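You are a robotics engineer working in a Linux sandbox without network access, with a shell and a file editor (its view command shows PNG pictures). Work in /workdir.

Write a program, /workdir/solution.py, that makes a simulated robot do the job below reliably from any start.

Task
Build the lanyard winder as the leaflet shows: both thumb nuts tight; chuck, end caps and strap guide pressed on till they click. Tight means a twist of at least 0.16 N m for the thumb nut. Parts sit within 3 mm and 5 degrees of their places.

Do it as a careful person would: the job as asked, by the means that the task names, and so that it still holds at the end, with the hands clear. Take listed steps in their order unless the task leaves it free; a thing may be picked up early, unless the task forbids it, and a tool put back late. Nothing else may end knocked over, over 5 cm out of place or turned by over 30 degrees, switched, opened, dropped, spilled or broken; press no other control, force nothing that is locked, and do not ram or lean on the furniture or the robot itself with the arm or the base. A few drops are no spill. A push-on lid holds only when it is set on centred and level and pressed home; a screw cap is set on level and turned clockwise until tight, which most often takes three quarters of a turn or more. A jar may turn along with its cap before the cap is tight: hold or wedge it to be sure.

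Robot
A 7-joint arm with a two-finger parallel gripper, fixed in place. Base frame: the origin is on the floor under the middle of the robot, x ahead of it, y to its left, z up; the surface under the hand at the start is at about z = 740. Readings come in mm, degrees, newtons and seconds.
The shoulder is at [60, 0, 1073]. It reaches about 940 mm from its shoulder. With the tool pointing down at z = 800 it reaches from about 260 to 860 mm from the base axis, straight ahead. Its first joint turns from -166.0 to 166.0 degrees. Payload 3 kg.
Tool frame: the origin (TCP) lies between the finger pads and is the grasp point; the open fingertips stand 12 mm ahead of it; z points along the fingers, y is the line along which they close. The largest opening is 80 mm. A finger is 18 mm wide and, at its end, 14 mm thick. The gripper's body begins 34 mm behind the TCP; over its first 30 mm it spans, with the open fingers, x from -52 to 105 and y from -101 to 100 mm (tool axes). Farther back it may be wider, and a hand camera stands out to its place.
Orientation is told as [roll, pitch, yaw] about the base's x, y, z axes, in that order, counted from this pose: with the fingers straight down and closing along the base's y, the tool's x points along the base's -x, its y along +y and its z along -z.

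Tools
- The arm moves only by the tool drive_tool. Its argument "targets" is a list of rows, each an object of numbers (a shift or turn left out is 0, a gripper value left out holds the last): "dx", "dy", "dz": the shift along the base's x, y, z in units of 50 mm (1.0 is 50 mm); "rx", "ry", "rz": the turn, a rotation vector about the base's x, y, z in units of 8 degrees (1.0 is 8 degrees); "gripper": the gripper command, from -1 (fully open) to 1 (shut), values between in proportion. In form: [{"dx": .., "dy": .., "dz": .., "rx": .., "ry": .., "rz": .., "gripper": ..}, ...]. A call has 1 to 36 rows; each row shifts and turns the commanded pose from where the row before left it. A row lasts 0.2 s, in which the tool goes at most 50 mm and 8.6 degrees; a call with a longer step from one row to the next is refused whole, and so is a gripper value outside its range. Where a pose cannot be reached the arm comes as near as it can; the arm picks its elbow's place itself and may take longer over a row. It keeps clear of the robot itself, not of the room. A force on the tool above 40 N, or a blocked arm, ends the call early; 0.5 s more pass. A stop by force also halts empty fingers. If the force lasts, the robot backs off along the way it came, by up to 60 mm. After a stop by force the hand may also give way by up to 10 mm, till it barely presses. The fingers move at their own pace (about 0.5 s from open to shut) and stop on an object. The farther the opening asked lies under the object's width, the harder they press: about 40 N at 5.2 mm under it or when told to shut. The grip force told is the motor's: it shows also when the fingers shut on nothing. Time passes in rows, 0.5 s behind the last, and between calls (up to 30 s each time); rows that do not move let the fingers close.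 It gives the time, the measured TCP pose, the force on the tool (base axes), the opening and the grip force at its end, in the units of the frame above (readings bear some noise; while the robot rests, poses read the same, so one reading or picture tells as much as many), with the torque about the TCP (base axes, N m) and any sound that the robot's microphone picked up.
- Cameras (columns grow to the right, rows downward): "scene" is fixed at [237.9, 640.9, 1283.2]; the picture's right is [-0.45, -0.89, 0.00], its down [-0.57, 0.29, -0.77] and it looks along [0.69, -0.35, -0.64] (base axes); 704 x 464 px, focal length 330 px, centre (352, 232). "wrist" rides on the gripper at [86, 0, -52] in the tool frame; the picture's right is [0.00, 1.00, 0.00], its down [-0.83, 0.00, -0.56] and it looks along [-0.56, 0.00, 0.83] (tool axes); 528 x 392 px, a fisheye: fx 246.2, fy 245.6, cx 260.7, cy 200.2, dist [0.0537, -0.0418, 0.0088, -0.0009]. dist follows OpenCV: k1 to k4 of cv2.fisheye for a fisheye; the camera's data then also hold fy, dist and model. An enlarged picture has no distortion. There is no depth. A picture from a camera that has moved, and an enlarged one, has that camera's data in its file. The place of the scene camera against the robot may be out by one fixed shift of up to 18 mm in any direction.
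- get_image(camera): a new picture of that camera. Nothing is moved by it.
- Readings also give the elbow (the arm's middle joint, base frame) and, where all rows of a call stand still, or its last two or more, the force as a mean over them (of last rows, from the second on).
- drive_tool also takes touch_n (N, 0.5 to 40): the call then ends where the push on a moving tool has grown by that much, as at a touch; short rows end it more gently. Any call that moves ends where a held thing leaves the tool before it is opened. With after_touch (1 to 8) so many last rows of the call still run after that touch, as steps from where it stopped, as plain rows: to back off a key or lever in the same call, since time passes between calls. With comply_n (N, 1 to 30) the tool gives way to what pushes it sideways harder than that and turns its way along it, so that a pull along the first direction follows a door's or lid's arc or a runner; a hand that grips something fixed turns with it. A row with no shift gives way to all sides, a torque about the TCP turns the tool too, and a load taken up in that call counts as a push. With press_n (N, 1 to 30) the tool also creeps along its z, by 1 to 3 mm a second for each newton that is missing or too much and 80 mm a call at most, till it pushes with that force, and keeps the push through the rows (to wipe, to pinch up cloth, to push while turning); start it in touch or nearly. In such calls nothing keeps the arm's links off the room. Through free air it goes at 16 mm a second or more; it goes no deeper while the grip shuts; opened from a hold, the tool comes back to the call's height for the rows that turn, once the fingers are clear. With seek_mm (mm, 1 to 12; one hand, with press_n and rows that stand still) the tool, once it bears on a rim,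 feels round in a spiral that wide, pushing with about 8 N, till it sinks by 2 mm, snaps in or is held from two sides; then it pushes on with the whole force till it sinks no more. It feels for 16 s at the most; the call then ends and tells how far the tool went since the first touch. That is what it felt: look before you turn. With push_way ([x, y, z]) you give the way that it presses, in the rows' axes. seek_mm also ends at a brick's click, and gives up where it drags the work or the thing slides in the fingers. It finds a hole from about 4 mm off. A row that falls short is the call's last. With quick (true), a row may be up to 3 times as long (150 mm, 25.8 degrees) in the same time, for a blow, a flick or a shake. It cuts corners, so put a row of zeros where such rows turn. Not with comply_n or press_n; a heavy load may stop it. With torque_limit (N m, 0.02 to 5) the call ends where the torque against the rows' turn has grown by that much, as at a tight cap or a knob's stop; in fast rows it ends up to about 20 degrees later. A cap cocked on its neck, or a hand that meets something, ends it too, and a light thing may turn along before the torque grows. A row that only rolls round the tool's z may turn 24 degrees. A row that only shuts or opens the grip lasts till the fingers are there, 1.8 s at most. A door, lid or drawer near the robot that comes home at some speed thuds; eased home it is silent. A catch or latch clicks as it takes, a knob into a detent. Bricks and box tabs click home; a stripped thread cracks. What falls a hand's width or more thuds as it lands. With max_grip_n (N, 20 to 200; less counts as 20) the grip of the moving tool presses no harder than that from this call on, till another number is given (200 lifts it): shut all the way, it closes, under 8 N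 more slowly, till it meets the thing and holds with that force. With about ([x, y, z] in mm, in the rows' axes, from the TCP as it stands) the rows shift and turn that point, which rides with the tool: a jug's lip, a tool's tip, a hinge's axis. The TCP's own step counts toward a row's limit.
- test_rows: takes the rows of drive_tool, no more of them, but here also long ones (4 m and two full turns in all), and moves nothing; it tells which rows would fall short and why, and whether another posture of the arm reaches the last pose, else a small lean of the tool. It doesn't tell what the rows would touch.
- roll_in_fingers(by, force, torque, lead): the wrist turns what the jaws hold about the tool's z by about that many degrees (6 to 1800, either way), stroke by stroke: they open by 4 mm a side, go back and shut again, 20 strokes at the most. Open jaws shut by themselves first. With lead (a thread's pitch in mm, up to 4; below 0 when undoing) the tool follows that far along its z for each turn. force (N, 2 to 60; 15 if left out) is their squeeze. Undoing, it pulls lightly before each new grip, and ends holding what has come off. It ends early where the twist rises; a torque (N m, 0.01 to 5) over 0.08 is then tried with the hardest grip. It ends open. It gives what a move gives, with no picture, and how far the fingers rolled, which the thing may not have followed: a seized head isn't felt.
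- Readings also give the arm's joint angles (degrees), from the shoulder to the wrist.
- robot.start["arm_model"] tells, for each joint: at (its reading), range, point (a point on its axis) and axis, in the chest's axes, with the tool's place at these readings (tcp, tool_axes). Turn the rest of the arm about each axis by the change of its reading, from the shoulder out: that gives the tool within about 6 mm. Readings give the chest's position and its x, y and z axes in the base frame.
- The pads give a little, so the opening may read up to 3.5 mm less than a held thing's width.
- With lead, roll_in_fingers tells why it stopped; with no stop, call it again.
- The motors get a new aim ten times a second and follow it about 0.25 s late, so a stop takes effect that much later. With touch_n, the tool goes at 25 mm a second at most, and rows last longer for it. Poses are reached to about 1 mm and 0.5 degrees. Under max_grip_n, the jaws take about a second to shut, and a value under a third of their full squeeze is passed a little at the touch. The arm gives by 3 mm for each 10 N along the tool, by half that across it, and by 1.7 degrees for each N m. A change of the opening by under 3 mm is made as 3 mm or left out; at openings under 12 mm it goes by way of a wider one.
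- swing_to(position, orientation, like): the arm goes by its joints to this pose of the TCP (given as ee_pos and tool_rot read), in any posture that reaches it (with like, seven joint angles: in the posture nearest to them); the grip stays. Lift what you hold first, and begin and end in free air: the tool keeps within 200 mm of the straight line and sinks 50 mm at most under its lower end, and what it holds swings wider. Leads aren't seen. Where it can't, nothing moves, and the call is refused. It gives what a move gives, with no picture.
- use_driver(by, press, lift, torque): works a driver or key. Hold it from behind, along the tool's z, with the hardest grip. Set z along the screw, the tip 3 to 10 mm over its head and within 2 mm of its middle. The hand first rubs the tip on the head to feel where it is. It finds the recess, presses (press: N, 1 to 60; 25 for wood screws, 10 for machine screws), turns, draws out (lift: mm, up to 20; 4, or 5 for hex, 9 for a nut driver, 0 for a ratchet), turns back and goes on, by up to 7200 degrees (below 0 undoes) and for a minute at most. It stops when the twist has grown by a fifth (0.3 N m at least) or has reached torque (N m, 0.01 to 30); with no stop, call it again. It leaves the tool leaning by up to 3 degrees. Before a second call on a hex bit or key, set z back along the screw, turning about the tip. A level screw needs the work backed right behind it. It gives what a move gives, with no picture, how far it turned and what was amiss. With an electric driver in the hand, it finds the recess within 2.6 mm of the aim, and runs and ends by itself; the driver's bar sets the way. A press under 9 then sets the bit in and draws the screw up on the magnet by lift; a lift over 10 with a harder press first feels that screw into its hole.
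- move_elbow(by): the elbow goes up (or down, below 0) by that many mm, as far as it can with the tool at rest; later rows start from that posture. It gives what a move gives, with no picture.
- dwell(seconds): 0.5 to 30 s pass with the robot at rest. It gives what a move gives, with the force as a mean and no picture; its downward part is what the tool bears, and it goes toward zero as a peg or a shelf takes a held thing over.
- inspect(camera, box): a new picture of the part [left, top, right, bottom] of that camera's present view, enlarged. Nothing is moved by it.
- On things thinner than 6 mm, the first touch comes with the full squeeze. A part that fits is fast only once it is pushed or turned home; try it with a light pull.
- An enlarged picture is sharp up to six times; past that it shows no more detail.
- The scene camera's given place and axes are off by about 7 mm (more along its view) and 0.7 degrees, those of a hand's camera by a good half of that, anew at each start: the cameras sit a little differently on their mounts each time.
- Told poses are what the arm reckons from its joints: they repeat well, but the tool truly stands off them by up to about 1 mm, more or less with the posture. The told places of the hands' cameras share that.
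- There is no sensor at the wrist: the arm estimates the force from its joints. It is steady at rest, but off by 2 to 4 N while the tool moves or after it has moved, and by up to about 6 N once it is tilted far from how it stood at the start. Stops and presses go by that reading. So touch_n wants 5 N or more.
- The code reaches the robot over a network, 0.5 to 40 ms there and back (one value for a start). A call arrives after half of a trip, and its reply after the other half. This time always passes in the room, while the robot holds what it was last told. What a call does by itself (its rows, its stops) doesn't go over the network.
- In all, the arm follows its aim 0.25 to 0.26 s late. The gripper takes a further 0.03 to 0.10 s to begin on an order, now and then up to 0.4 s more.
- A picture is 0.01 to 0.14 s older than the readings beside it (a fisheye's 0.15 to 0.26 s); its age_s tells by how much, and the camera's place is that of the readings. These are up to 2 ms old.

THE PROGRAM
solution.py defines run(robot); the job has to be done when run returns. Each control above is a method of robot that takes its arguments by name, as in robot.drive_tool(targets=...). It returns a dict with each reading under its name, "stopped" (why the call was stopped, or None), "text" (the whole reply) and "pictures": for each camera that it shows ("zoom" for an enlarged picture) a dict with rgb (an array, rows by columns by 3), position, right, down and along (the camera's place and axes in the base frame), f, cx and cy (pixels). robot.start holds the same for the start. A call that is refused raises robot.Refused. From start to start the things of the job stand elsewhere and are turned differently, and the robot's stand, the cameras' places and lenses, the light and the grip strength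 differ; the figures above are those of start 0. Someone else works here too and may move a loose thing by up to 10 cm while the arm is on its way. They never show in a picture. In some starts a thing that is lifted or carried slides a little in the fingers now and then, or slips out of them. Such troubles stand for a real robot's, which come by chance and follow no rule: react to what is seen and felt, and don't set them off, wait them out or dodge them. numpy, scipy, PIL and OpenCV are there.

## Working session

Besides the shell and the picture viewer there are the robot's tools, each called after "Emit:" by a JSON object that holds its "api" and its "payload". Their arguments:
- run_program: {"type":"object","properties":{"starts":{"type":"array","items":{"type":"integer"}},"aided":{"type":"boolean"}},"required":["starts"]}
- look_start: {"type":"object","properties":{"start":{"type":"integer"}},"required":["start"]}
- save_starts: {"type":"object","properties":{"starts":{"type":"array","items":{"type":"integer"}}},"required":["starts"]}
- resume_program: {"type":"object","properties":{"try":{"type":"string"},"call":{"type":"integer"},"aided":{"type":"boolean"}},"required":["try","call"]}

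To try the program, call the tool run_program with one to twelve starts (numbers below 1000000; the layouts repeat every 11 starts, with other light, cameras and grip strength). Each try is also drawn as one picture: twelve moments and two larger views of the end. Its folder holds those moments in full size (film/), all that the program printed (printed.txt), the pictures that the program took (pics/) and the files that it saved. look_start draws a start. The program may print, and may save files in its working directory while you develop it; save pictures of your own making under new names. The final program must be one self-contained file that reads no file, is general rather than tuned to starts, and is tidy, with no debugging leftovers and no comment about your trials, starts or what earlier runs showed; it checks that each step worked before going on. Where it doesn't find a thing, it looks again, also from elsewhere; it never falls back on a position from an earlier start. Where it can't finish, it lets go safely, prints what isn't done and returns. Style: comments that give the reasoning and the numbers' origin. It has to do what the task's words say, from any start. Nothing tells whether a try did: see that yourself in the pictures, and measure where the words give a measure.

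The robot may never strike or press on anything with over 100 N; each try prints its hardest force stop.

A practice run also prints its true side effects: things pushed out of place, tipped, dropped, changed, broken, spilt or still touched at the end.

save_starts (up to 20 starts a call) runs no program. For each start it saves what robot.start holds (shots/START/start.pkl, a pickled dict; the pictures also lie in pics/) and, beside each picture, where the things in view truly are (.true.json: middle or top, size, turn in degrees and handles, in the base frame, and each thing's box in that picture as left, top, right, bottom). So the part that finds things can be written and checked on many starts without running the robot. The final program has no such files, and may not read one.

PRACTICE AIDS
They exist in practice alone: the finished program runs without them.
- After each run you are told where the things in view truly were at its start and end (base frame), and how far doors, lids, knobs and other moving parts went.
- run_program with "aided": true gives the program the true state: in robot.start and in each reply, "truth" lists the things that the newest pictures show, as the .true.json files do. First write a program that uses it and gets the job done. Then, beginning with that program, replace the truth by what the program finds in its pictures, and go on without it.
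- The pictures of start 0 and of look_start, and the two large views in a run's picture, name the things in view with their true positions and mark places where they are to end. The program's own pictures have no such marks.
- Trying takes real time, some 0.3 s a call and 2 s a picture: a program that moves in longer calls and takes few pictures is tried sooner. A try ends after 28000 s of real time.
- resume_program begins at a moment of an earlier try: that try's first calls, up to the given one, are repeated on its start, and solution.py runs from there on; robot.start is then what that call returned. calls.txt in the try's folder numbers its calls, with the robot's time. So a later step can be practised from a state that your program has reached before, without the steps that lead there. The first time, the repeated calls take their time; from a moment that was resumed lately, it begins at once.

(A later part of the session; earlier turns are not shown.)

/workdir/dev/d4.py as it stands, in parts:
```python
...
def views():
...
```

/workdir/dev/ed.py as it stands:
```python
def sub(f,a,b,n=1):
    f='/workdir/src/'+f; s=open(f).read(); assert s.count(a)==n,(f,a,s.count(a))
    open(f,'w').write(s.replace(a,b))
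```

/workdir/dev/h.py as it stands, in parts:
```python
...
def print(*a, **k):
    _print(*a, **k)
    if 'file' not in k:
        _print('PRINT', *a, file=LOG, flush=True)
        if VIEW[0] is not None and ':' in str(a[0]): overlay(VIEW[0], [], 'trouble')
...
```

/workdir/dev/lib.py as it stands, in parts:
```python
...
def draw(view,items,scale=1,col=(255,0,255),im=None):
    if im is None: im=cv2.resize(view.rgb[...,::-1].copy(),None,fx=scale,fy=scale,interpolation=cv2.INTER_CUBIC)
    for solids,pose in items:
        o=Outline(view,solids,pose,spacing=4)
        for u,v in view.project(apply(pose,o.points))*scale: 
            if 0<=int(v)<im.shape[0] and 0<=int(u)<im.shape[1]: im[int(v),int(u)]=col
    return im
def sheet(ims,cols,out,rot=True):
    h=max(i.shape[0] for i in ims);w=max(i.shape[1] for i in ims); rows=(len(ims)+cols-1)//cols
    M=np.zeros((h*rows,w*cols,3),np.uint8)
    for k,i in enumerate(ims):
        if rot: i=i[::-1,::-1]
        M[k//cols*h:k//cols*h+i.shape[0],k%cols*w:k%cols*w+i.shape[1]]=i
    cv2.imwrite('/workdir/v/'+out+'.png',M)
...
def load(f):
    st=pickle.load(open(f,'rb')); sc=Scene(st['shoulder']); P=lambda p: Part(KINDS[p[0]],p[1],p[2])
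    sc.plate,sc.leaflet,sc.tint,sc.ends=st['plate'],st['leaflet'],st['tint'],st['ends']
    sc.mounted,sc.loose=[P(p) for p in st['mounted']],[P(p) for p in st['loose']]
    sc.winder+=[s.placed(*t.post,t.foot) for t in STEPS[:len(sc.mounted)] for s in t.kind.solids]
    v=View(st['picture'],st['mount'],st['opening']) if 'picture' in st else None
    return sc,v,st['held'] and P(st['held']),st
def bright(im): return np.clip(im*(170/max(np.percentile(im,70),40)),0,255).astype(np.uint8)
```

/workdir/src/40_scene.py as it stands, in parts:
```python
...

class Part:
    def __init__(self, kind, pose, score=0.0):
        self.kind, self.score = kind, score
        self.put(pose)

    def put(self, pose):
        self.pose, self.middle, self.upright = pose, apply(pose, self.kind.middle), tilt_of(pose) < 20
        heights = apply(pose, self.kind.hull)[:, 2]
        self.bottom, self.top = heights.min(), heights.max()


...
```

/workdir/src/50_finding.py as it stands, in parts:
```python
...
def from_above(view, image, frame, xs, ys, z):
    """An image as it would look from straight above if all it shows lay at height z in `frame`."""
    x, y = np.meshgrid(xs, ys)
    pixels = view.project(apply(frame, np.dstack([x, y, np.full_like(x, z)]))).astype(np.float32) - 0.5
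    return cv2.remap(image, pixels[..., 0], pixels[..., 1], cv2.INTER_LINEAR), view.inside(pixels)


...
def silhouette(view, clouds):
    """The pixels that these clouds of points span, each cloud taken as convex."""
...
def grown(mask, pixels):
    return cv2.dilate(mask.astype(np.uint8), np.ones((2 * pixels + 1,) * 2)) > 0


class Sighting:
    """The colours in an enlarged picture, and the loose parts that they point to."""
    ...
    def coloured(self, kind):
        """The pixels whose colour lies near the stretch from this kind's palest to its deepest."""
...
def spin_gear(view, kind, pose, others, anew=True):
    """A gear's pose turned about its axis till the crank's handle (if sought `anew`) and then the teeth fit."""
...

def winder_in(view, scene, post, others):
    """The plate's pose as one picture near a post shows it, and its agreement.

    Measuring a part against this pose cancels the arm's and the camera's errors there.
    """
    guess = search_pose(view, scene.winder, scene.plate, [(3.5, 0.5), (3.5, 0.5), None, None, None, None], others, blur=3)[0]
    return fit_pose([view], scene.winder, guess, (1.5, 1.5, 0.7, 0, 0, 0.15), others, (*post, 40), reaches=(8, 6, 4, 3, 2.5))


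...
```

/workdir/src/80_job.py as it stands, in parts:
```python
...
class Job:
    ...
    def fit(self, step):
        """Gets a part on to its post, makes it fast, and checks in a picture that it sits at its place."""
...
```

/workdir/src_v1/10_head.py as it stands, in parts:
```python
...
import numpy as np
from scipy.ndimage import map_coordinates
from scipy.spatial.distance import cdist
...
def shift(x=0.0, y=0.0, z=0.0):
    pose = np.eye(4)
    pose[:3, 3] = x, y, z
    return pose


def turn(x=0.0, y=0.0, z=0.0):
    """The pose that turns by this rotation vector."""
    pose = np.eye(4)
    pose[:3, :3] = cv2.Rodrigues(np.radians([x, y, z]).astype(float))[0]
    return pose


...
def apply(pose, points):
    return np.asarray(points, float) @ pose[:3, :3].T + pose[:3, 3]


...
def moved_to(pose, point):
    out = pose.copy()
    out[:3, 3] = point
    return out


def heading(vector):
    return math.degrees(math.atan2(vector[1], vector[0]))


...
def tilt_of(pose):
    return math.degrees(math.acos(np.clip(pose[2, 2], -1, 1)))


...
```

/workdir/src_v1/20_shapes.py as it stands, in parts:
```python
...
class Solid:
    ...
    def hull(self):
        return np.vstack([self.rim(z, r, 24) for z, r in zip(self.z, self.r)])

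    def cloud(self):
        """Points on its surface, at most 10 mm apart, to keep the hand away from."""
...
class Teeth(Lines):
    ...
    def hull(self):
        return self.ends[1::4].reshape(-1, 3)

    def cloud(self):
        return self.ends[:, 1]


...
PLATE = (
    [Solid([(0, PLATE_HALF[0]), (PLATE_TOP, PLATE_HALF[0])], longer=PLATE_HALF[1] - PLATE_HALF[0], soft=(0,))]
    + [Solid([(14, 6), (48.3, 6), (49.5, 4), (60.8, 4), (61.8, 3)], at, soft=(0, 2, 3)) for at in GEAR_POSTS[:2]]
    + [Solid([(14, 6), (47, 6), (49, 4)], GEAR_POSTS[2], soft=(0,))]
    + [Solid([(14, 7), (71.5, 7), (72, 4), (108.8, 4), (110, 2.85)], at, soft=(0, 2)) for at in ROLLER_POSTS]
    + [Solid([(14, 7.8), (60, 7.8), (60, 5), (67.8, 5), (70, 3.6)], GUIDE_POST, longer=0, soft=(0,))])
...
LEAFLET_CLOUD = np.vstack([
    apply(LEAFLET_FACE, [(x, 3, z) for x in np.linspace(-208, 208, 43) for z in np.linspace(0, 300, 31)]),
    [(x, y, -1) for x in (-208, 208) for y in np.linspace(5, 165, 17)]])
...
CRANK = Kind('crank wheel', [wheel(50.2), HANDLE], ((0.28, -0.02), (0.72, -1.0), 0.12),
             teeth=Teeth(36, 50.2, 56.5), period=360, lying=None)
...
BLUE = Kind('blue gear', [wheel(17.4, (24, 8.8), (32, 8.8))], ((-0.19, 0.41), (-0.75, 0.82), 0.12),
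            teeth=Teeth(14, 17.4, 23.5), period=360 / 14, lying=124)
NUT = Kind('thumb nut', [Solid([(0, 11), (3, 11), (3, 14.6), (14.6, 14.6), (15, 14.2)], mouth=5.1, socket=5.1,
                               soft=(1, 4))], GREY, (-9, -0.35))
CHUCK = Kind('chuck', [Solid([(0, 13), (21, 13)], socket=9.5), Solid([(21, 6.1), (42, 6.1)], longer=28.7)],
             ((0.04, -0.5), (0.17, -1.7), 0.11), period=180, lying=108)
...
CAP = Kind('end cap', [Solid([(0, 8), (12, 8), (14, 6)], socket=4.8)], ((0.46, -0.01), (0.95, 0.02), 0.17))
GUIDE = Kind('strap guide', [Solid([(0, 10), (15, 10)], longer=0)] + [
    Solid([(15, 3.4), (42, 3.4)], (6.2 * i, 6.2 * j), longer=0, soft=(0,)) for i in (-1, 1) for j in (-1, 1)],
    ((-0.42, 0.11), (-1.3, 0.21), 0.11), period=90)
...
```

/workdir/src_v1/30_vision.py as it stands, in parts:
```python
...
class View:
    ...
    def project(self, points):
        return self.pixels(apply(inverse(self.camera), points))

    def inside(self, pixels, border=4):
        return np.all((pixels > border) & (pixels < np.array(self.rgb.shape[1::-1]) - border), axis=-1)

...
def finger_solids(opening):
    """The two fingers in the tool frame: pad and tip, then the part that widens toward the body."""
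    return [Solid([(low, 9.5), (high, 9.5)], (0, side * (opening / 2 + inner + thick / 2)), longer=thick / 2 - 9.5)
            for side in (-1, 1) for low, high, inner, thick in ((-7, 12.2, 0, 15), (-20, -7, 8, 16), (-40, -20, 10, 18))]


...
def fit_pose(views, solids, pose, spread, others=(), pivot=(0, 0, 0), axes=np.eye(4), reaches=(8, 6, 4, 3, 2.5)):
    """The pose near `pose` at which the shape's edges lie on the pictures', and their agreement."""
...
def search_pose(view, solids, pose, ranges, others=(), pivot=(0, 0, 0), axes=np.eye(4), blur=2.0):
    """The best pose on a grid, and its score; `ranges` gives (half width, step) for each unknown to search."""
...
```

View /workdir/runs/026_start20/film.png

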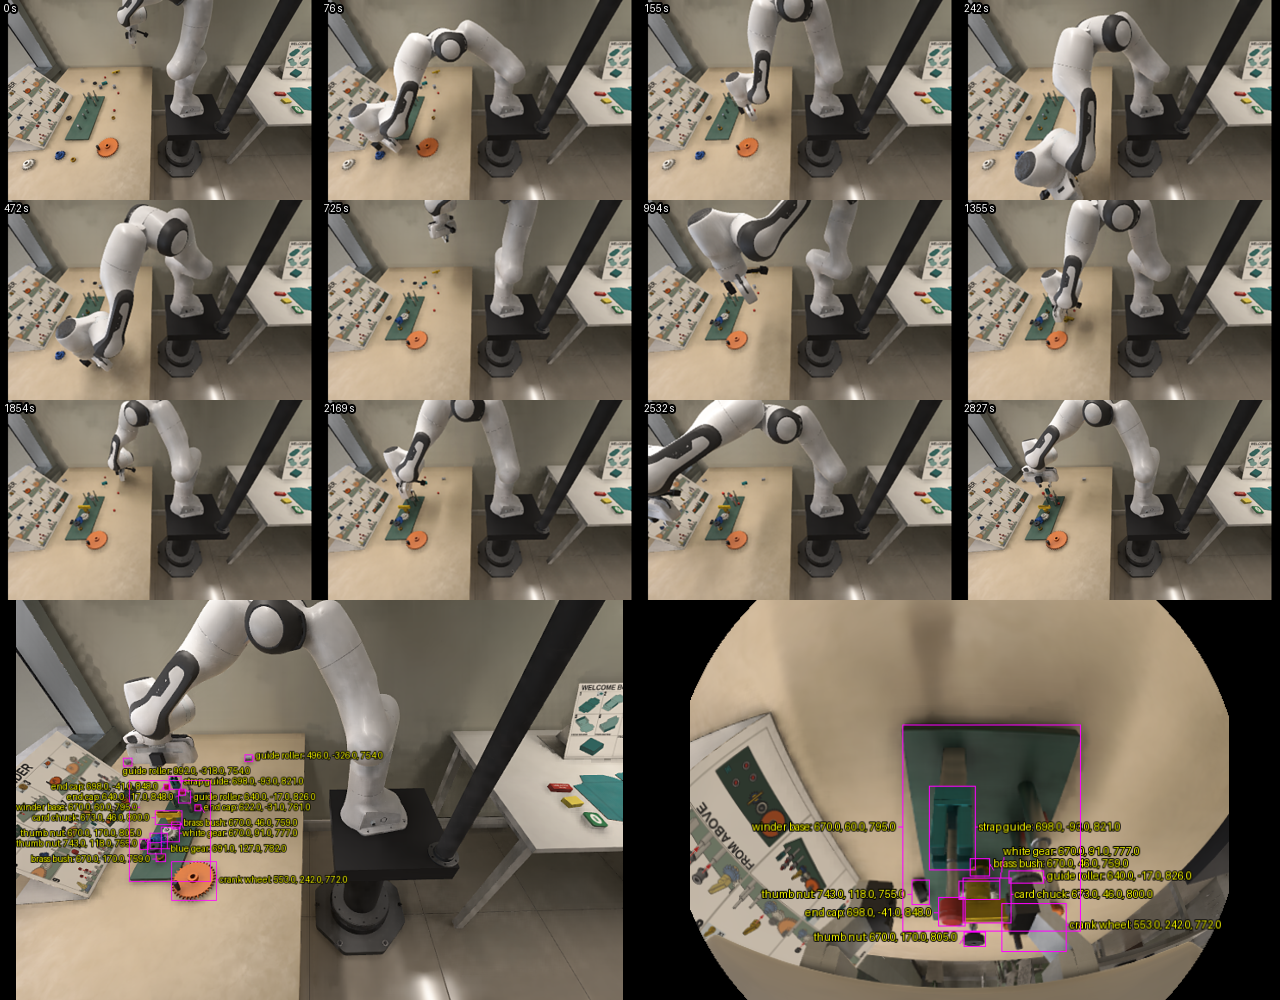

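```bash
cd /workdir && W=210 ./lg 026_start20 | grep -v '^  #' | grep -v -E 'take_in \[\]|^== state|aim reset|^winder_in' | awk '/INJECT roller/{p=1} p' | sed -n 1,90p | cut -c1-210; ls runs/026_start20/*trouble*
```

```text
PRINT INJECT roller [164. -19. 178.] row 4 of 13
PRINT roller on roller post 1: the roller left the fingers
take_in [('end cap', [508.0, 21.0, 748.0], 0, (1.41)), ('end cap', [515.0, -154.0, 748.0], 0, (1.38)), ('roller', [556.0, -222.0, 755.0], 0, (1.18))]
===== roller on roller post 1 real 1146 cpu 240
see_mounted uvz [ 76.82 -30.17  87.03] tilt 0.0 yaw -0.0 above 15.17 agree 0.01
see_mounted uvz [ 76.84 -30.07  87.02] tilt 0.0 yaw 0.0 above 15.51 agree 0.01
see_mounted uvz [ 76.62 -30.66  88.35] tilt 0.0 yaw 0.0 above 16.32 agree 0.03
take_in [('end cap', [515.0, -154.0, 748.0], 0, (1.34)), ('end cap', [668.0, -364.0, 748.0], 0, (1.28)), ('roller', [556.0, -222.0, 755.0], 0, (1.21))]
pick roller [ 555.93 -222.1   754.5 ] lean 0 cost 8 
picked True [ 556.13 -221.95  754.1 ]
see_held 0.7158296693449839 shift [-0.3  -0.18 -0.17] turn [ 0.03  0.48 -0.  ]
lined up roller on roller post 1 uvz [ 76.89 -29.89  71.96] tilt 0.0 yaw 130.0 home z 829.8
see_mounted uvz [ 77.39 -29.85  71.68] tilt 0.0 yaw -0.0 above -0.26 agree 0.65
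PRINT OK roller on roller post 1 78 s
===== roller on roller post 2 real 1189 cpu 243
take_in [('roller', [842.0, -311.0, 754.0], 0, (1.18)), ('roller', [993.0, -319.0, 754.0], 90, (0.84))]
pick roller [ 841.79 -310.58  754.44] lean 20 cost 12 drop
picked True [ 841.37 -310.7   754.24]
see_held 0.6491012138735637 shift [-1.23 -0.18 -0.62] turn [ 0.11 -4.96 -0.04]
take_in [('strap guide', [649.0, -275.0, 751.0], 90, (1.24)), ('roller', [500.0, -331.0, 754.0], 0, (1.18))]
pick roller [ 500.09 -330.62  754.48] lean 0 cost 6 
picked True [ 500.38 -331.17  754.23]
PRINT INJECT roller [101.  28. 124.] row 13 of 14
PRINT roller on roller post 2: the roller left the fingers
take_in [('roller', [671.0, -81.0, 769.0], 0, (1.21))]
===== roller on roller post 2 real 1237 cpu 247
see_mounted uvz [100.74  27.92  87.16] tilt 0.0 yaw 0.1 above 15.29 agree 0.01
see_mounted uvz [101.18  28.07  87.66] tilt 0.0 yaw 0.1 above 15.76 agree 0.00
see_mounted uvz [100.76  27.68  87.27] tilt 0.0 yaw 0.1 above 15.53 agree 0.01
take_in [('roller', [671.0, -81.0, 768.0], 0, (1.31))]
take_in [('end cap', [515.0, -154.0, 748.0], 0, (1.41)), ('strap guide', [649.0, -275.0, 750.0], 90, (1.28)), ('roller', [654.0, -136.0, 754.0], 90, (0.87))]
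pick roller [ 653.93 -136.22  754.01] lean 0 cost 19 drop
picked True [ 654.07 -136.61  753.98]
see_held 0.7890871622148337 shift [-0.42 -0.18 -0.12] turn [0.   0.58 0.12]
take_in [('roller', [504.0, -323.0, 754.0], 90, (1.06))]
pick roller [ 503.8  -322.64  753.96] lean 0 cost 5 drop
picked True [ 503.87 -322.83  753.41]
see_held 0.8021479519616443 shift [-0.3  -0.16  0.01] turn [ 0.    0.3  -0.09]
take_in [('roller', [500.0, -331.0, 754.0], 90, (1.01))]
pick roller [ 500.41 -330.92  753.97] lean 51 cost 35 drop
PRINT roller on roller post 2: the jaws did not close on the roller
take_in [('strap guide', [649.0, -275.0, 751.0], 90, (1.17)), ('roller', [498.0, -331.0, 754.0], 90, (0.87))]
===== roller on roller post 2 real 1338 cpu 262
see_mounted uvz [101.02  27.79  88.06] tilt 0.0 yaw 0.1 above 16.13 agree -0.02
see_mounted uvz [100.99  28.03  87.45] tilt 0.0 yaw 0.0 above 15.53 agree 0.00
see_mounted uvz [100.69  27.63  78.99] tilt 0.0 yaw 0.0 above 6.88 agree 0.01
take_in [('end cap', [669.0, -363.0, 748.0], 0, (1.28)), ('roller', [500.0, -331.0, 754.0], 90, (0.97))]
pick roller [ 500.37 -331.18  753.93] lean 0 cost 5 drop
picked True [ 500.57 -331.59  753.28]
see_held 0.7706550825619132 shift [-0.22 -0.19 -0.09] turn [ 0.    0.33 -0.05]
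take_in [('strap guide', [649.0, -275.0, 751.0], 90, (1.23)), ('roller', [500.0, -330.0, 754.0], 90, (1.02))]
pick roller [ 499.97 -329.77  753.95] lean 0 cost 5 drop
picked True [ 500.17 -329.74  753.39]
see_held 0.7791051219431806 shift [-0.15 -0.17  0.22] turn [ 0.    0.53 -0.12]
take_in [('strap guide', [649.0, -275.0, 751.0], 90, (1.24)), ('roller', [500.0, -330.0, 754.0], 90, (1.04))]
pick roller [ 500.13 -330.31  753.97] lean 51 cost 35 drop
PRINT roller on roller post 2: the jaws did not close on the roller
PRINT FAILED roller on roller post 2 roller on roller post 2 failed 3 times
===== roller on roller post 3 real 1407 cpu 269
take_in [('strap guide', [649.0, -274.0, 751.0], 90, (1.24)), ('roller', [500.0, -330.0, 754.0], 90, (1.02))]
pick roller [ 500.22 -330.42  753.97] lean 0 cost 5 drop
picked True [ 499.91 -331.19  753.22]
see_held 0.7684362577746847 shift [-0.31 -0.2  -0.24] turn [ 0.    0.43 -0.05]
take_in [('roller', [499.0, -331.0, 754.0], 90, (1.04))]
pick roller [ 499.17 -330.7   753.96] lean 0 cost 5 drop
picked True [ 499.39 -330.88  753.42]
see_held 0.7663055935360128 shift [-0.13 -0.17  0.11] turn [ 0.    0.36 -0.08]
take_in [('strap guide', [649.0, -274.0, 751.0], 90, (1.26)), ('roller', [500.0, -330.0, 754.0], 90, (1.01))]
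pick roller [ 499.94 -330.32  753.97] lean 51 cost 35 drop
PRINT roller on roller post 3: the jaws did not close on the roller
take_in [('strap guide', [649.0, -275.0, 751.0], 90, (1.19)), ('roller', [500.0, -331.0, 754.0], 90, (0.98))]
===== roller on roller post 3 real 1470 cpu 276
take_in [('strap guide', [649.0, -275.0, 751.0], 90, (1.27)), ('roller', [500.0, -331.0, 754.0], 90, (1.02))]
pick roller [ 500.15 -330.77  753.97] lean 0 cost 5 drop
picked True [ 500.16 -330.99  753.42]
see_held 0.7714278304909138 shift [-0.15 -0.17  0.07] turn [0.   0.55 0.03]
take_in [('roller', [500.0, -331.0, 754.0], 90, (1.04))]
pick roller [ 499.85 -330.53  753.97] lean 0 cost 5 drop
picked True [ 500.08 -330.69  753.28]
see_held 0.7738078484162335 shift [-0.29 -0.15  0.25] turn [ 0.    0.63 -0.13]
take_in [('roller', [500.0, -330.0, 754.0], 90, (1.02))]
pick roller [ 500.11 -330.22  753.96] lean 51 cost 35 drop
PRINT roller on roller post 3: the jaws did not close on the roller
take_in [('strap guide', [649.0, -274.0, 751.0], 90, (1.17)), ('roller', [501.0, -330.0, 754.0], 90, (0.96))]
===== roller on roller post 3 real 1541 cpu 283
take_in [('strap guide', [649.0, -275.0, 751.0], 90, (1.24)), ('roller', [500.0, -331.0, 754.0], 90, (0.99))]
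pick roller [ 500.25 -330.59  753.96] lean 0 cost 5 drop
picked True [ 500.5  -330.94  753.23]
see_held 0.7966451256476235 shift [-0.22 -0.18 -0.15] turn [ 0.    0.42 -0.03]
take_in [('strap guide', [649.0, -275.0, 751.0], 90, (1.25)), ('roller', [499.0, -330.0, 754.0], 90, (1.03))]
runs/026_start20/o044_trouble.png
runs/026_start20/o065_trouble.png
runs/026_start20/o1083_trouble.png
runs/026_start20/o1167_trouble.png
runs/026_start20/o1260_trouble.png
runs/026_start20/o127_trouble.png
runs/026_start20/o1339_trouble.png
runs/026_start20/o1406_trouble.png
runs/026_start20/o1475_trouble.png
runs/026_start20/o1542_trouble.png
runs/026_start20/o1564_trouble.png
runs/026_start20/o1621_trouble.png
runs/026_start20/o1693_trouble.png
runs/026_start20/o1746_trouble.png
runs/026_start20/o1870_trouble.png
runs/026_start20/o1937_trouble.png
runs/026_start20/o2005_trouble.png
runs/026_start20/o2052_trouble.png
runs/026_start20/o214_trouble.png
runs/026_start20/o272_trouble.png
runs/026_start20/o296_trouble.png
runs/026_start20/o318_trouble.png
runs/026_start20/o363_trouble.png
runs/026_start20/o420_trouble.png
runs/026_start20/o507_trouble.png
runs/026_start20/o581_trouble.png
runs/026_start20/o602_trouble.png
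runs/026_start20/o735_trouble.png
runs/026_start20/o800_trouble.png
runs/026_start20/o869_trouble.png
runs/026_start20/o943_trouble.png
```

```bash
cd /workdir && cat > dev/d12.py <<'E'
exec(open('dev/lib.py').read())
T={'crank':((553,242,772),272),'blue':((691,127,782),420),'nut':((743,118,755),602),'cap':((622,-31,761),1564)}
rows={k:[] for k in T}
for f in sorted(glob.glob('runs/026_start20/v*_z.pkl'),key=lambda f:int(f.split('/v')[1][:-6])):
    n=int(f.split('/v')[1][:-6]); sc,v,held,st=load(f)
    if held: continue
    for k,(p,n0) in T.items():
        d=np.linalg.norm(v.camera[:3,3]-p)
        if n>=n0 and v.inside(v.project(np.array(p,float)),50) and d>230: rows[k].append((n,round(d),round(heading(p-v.camera[:3,3])),round(d/v.focal[0],2)))
for k in rows: print(k,rows[k][:22])
E
python dev/d12.py
```

```text
crank [(276, 420, 76, np.float64(1.15)), (279, 351, 44, np.float64(0.63)), (291, 283, 25, np.float64(0.51)), (301, 350, 26, np.float64(0.63)), (313, 284, 26, np.float64(0.51)), (322, 312, 80, np.float64(0.56)), (367, 342, 38, np.float64(0.62)), (379, 276, -6, np.float64(0.49)), (424, 420, 75, np.float64(1.15)), (451, 431, 15, np.float64(0.78)), (482, 410, 51, np.float64(0.74)), (485, 522, 61, np.float64(0.94)), (527, 431, 15, np.float64(0.78)), (557, 411, 51, np.float64(0.74)), (560, 522, 61, np.float64(0.94)), (607, 420, 75, np.float64(1.15)), (610, 347, 72, np.float64(0.62)), (672, 433, 94, np.float64(0.78)), (675, 377, -3, np.float64(0.68)), (681, 432, 15, np.float64(0.78)), (711, 411, 51, np.float64(0.74)), (714, 521, 60, np.float64(0.94))]
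blue [(424, 412, 23, np.float64(1.13)), (427, 370, 24, np.float64(0.67)), (439, 297, 28, np.float64(0.53)), (442, 440, 53, np.float64(0.8)), (445, 408, -13, np.float64(0.74)), (469, 384, 40, np.float64(0.69)), (472, 383, -48, np.float64(0.69)), (485, 523, 33, np.float64(0.94)), (500, 415, 77, np.float64(0.75)), (545, 384, 41, np.float64(0.69)), (548, 384, -47, np.float64(0.69)), (560, 523, 33, np.float64(0.94)), (575, 415, 77, np.float64(0.75)), (584, 336, 29, np.float64(0.61)), (587, 239, 61, np.float64(0.43)), (607, 412, 23, np.float64(1.13)), (610, 361, -1, np.float64(0.65)), (619, 239, -39, np.float64(0.25)), (622, 241, 18, np.float64(0.43)), (634, 242, 60, np.float64(0.44)), (669, 281, -5, np.float64(0.5)), (672, 398, 40, np.float64(0.72))]
nut [(607, 459, 17, np.float64(1.26)), (610, 411, -3, np.float64(0.74)), (619, 289, -31, np.float64(0.3)), (622, 284, 6, np.float64(0.51)), (634, 278, 34, np.float64(0.5)), (669, 332, -6, np.float64(0.59)), (672, 439, 28, np.float64(0.79)), (675, 473, -28, np.float64(0.85)), (699, 423, 26, np.float64(0.76)), (702, 424, -36, np.float64(0.76)), (714, 571, 28, np.float64(1.03)), (729, 443, 63, np.float64(0.8)), (763, 423, 26, np.float64(0.76)), (766, 425, -36, np.float64(0.77)), (778, 570, 28, np.float64(1.03)), (793, 444, 63, np.float64(0.8)), (817, 281, 9, np.float64(0.5)), (832, 424, 26, np.float64(0.76)), (835, 425, -36, np.float64(0.76)), (848, 570, 28, np.float64(1.03)), (863, 443, 63, np.float64(0.8)), (872, 377, 12, np.float64(0.68))]
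cap [(1568, 404, -32, np.float64(1.1)), (1571, 366, -8, np.float64(0.66)), (1574, 282, -14, np.float64(0.26)), (1580, 286, -58, np.float64(0.26)), (1621, 287, -58, np.float64(0.26)), (1625, 403, -33, np.float64(1.1)), (1628, 368, -9, np.float64(0.66)), (1631, 282, -15, np.float64(0.25)), (1637, 286, -58, np.float64(0.26)), (1640, 292, -4, np.float64(0.52)), (1674, 291, -4, np.float64(0.52)), (1697, 404, -33, np.float64(1.1)), (1700, 350, 24, np.float64(0.63)), (1712, 291, -4, np.float64(0.52)), (1763, 292, -4, np.float64(0.52)), (1798, 291, -4, np.float64(0.52)), (1801, 285, -11, np.float64(0.51)), (1804, 295, 75, np.float64(0.53)), (1807, 415, 38, np.float64(0.75)), (1810, 422, -50, np.float64(0.76)), (1819, 495, -13, np.float64(0.89)), (1822, 489, 13, np.float64(0.88))]
```

```bash
cd /workdir && python - <<'E'
exec(open('dev/ed.py').read())
sub('10_head.py','from scipy.ndimage import map_coordinates','from scipy.ndimage import map_coordinates, maximum_filter')
sub('40_scene.py','''class Part:
    def __init__(self, kind, pose, score=0.0):
        self.kind, self.score = kind, score
''','''class Part:
    """A part as it was seen. If it is `askew`, it may lean on something or lie on top of it."""

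    def __init__(self, kind, pose, score=0.0, askew=False):
        self.kind, self.score, self.askew = kind, score, askew
''')
sub('50_finding.py','''def winder_in(view''','''def colour_spots(views, scene, kind, spot):
    """The points in space near a spot where the pictures agree on a patch of this kind's colour and size."""
    xs, ys = (spot[k] + np.arange(-180.0, 181, 3) for k in (0, 1))
    zs, votes = scene.table + np.arange(6.0, 80, 3), 0
    things = [([solid], scene.plate) for solid in PLATE[1:]]
    things += [(part.kind.solids, part.pose) for part in scene.mounted + scene.loose]
    for view in views:
        colour = Sighting(view, scene).coloured(kind)
        patches = colour & ~silhouette(view, [apply(scene.leaflet, LEAFLET_CLOUD)])
        # Known things of a like colour are blotted out.
        for solids, pose in [*things, (finger_solids(view.opening), view.tool)]:
            shape = silhouette(view, [apply(pose, solid.hull()) for solid in solids])
            if (colour & shape).sum() > 0.4 * shape.sum():
                patches &= ~grown(shape, 2)
        size = 2 * round(0.9 * kind.radius * view.focal[0] / np.linalg.norm(view.camera[:3, 3] - spot)) + 1
        fill = cv2.blur(np.float32(patches), (size, size)) - cv2.blur(np.float32(patches), (3 * size, 3 * size))
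        fill = cv2.GaussianBlur(fill, (0, 0), size / 8)
        votes += np.array([from_above(view, fill, np.eye(4), xs, ys, z)[0] for z in zs]) / len(views)
    peaks = np.argwhere((votes == maximum_filter(votes, 9)) & (votes > 0.15))
    return [np.array([xs[i], ys[j], zs[k]]) for k, j, i in sorted(peaks, key=lambda peak: -votes[tuple(peak)])[:5]]


def find_askew(views, scene, kind, spot):
    """A part near a spot in any attitude and at any height, from pictures from several sides; or None."""
    solids = kind.solids[:1] if kind.teeth else kind.solids
    centre, others = solids[0].cloud().mean(0) if kind.teeth else kind.middle, [(scene.winder, scene.plate)]
    pitch, slack = 10 if kind is CRANK else 20, 4 + kind.radius / 4
    turns = [turn(z=yaw) @ turn(y=tilt) @ turn(z=spin) @ shift(*-centre)
             for tilt in range(0, 61 if kind is CRANK else 91 if kind.either_way else 181, pitch)
             for yaw in np.linspace(0, 360, round(360 / pitch * math.sin(math.radians(tilt))) + 1, endpoint=False)
             for spin in (np.arange(0, kind.period, 22.5) if kind in (CHUCK, GUIDE) else [0])]

    def rough(point, pose):
        """Each picture may shift the part sideways by itself; the shifts are then averaged."""
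        trials = [search_pose(view, solids, shift(*point) @ pose, [(slack, slack / 5)] * 2 + [None] * 4,
                              axes=view.camera, blur=round(slack / 5)) for view in views]
        return sum(trial[1] for trial in trials), moved_to(pose, np.mean([trial[0][:3, 3] for trial in trials], 0))

    for point in colour_spots(views, scene, kind, spot):
        guesses = sorted((rough(point, pose) for pose in turns), key=lambda guess: -guess[0])[:8]
        pose, edges = max((fit_pose(views, solids, guess[1], (4, 4, 4, 10, 10, 10), others, centre, reaches=(9, 7, 5, 4, 3, 2.5, 2.5))
                           for guess in guesses), key=lambda fit: fit[1])
        part = Part(kind, spin_gear(views[0], kind, pose, others) if kind.teeth else pose, 1.0, askew=True)
        print('  cand', point, round(edges, 2), part.middle, tilt_of(pose), part.bottom - scene.table)
        if edges > 0.42 and part.bottom > scene.table - 3 and all(
                np.linalg.norm(other.middle - part.middle) > 9 for other in scene.mounted + scene.loose):
            return part
    return None


def winder_in(view''')
E
cat > dev/d13.py <<'E'
exec(open('dev/lib.py').read())
cases=[(CRANK,(553,242,772),(279,322,379)),(BLUE,(691,127,782),(439,469,472)),(BLUE,(691,127,782),(427,442,445)),(NUT,(743,118,755),(672,699,702)),(NUT,(743,118,755),(610,669,702)),(CAP,(622,-31,761),(1571,1807,1810)),(CAP,(622,-31,761),(1700,1804,1810))]
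ims=[]
for k,p,ns in cases:
    L=[load('runs/026_start20/v%03d_z.pkl'%n) for n in ns]; sc=L[0][0]; vs=[l[1] for l in L]
    sc.loose=[q for q in sc.loose if np.linalg.norm(q.middle-p)>40]
    t=time.time(); part=find_askew(vs,sc,k,np.array([p[0]+20,p[1]-30,740.])); print(k.name,p,part and part.middle,'%.0fs'%(time.time()-t))
    for v in vs:
        im=draw(v,[(k.shapes,part.pose)] if part else [],2); c=(v.project(np.array(p,float))*2).astype(int)+200
        im=np.pad(im,((200,200),(200,200),(0,0))); r=200 if k is CRANK else 100
        ims.append(cv2.resize(bright(im[c[1]-r:c[1]+r,c[0]-r:c[0]+r]),(200,200),interpolation=cv2.INTER_AREA))
sheet(ims,6,'a')
E
python dev/d13.py
```

```text
  cand [552.   245.   746.53] 0.67 [553.27 241.29 772.82] 7.52658611930222 0.938529165387763
crank wheel (553, 242, 772) [553.27 241.29 772.82] 3s
  cand [687.   121.   779.53] 0.65 [690.2  126.89 782.28] 42.89466790132903 15.071973720928781
blue gear (691, 127, 782) [690.2  126.89 782.28] 2s
  cand [687.   124.   779.53] 0.53 [690.03 126.74 783.07] 41.60752349620209 16.09862420486786
blue gear (691, 127, 782) [690.03 126.74 783.07] 2s
  cand [742.   118.   758.53] 0.56 [743.81 117.59 756.14] 62.82872276368629 0.5652439209583235
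thumb nut (743, 118, 755) [743.81 117.59 756.14] 2s
  cand [739.   121.   761.53] 0.42 [737.51 123.13 759.21] 20.903368438583872 7.743880051854262
  cand [676.   166.   806.53] 0.48 [671.23 169.12 804.84] 6.62033126756169 55.590386218143294
thumb nut (743, 118, 755) [671.23 169.12 804.84] 3s
  cand [621.   -31.   764.53] 0.61 [621.62 -31.32 763.28] 1.1297626006146158 15.592510425533192
end cap (622, -31, 761) [621.62 -31.32 763.28] 1s
  cand [621.   -31.   764.53] 0.93 [621.61 -31.4  762.71] 1.1278869160128504 15.016187329201898
end cap (622, -31, 761) [621.61 -31.4  762.71] 1s
```

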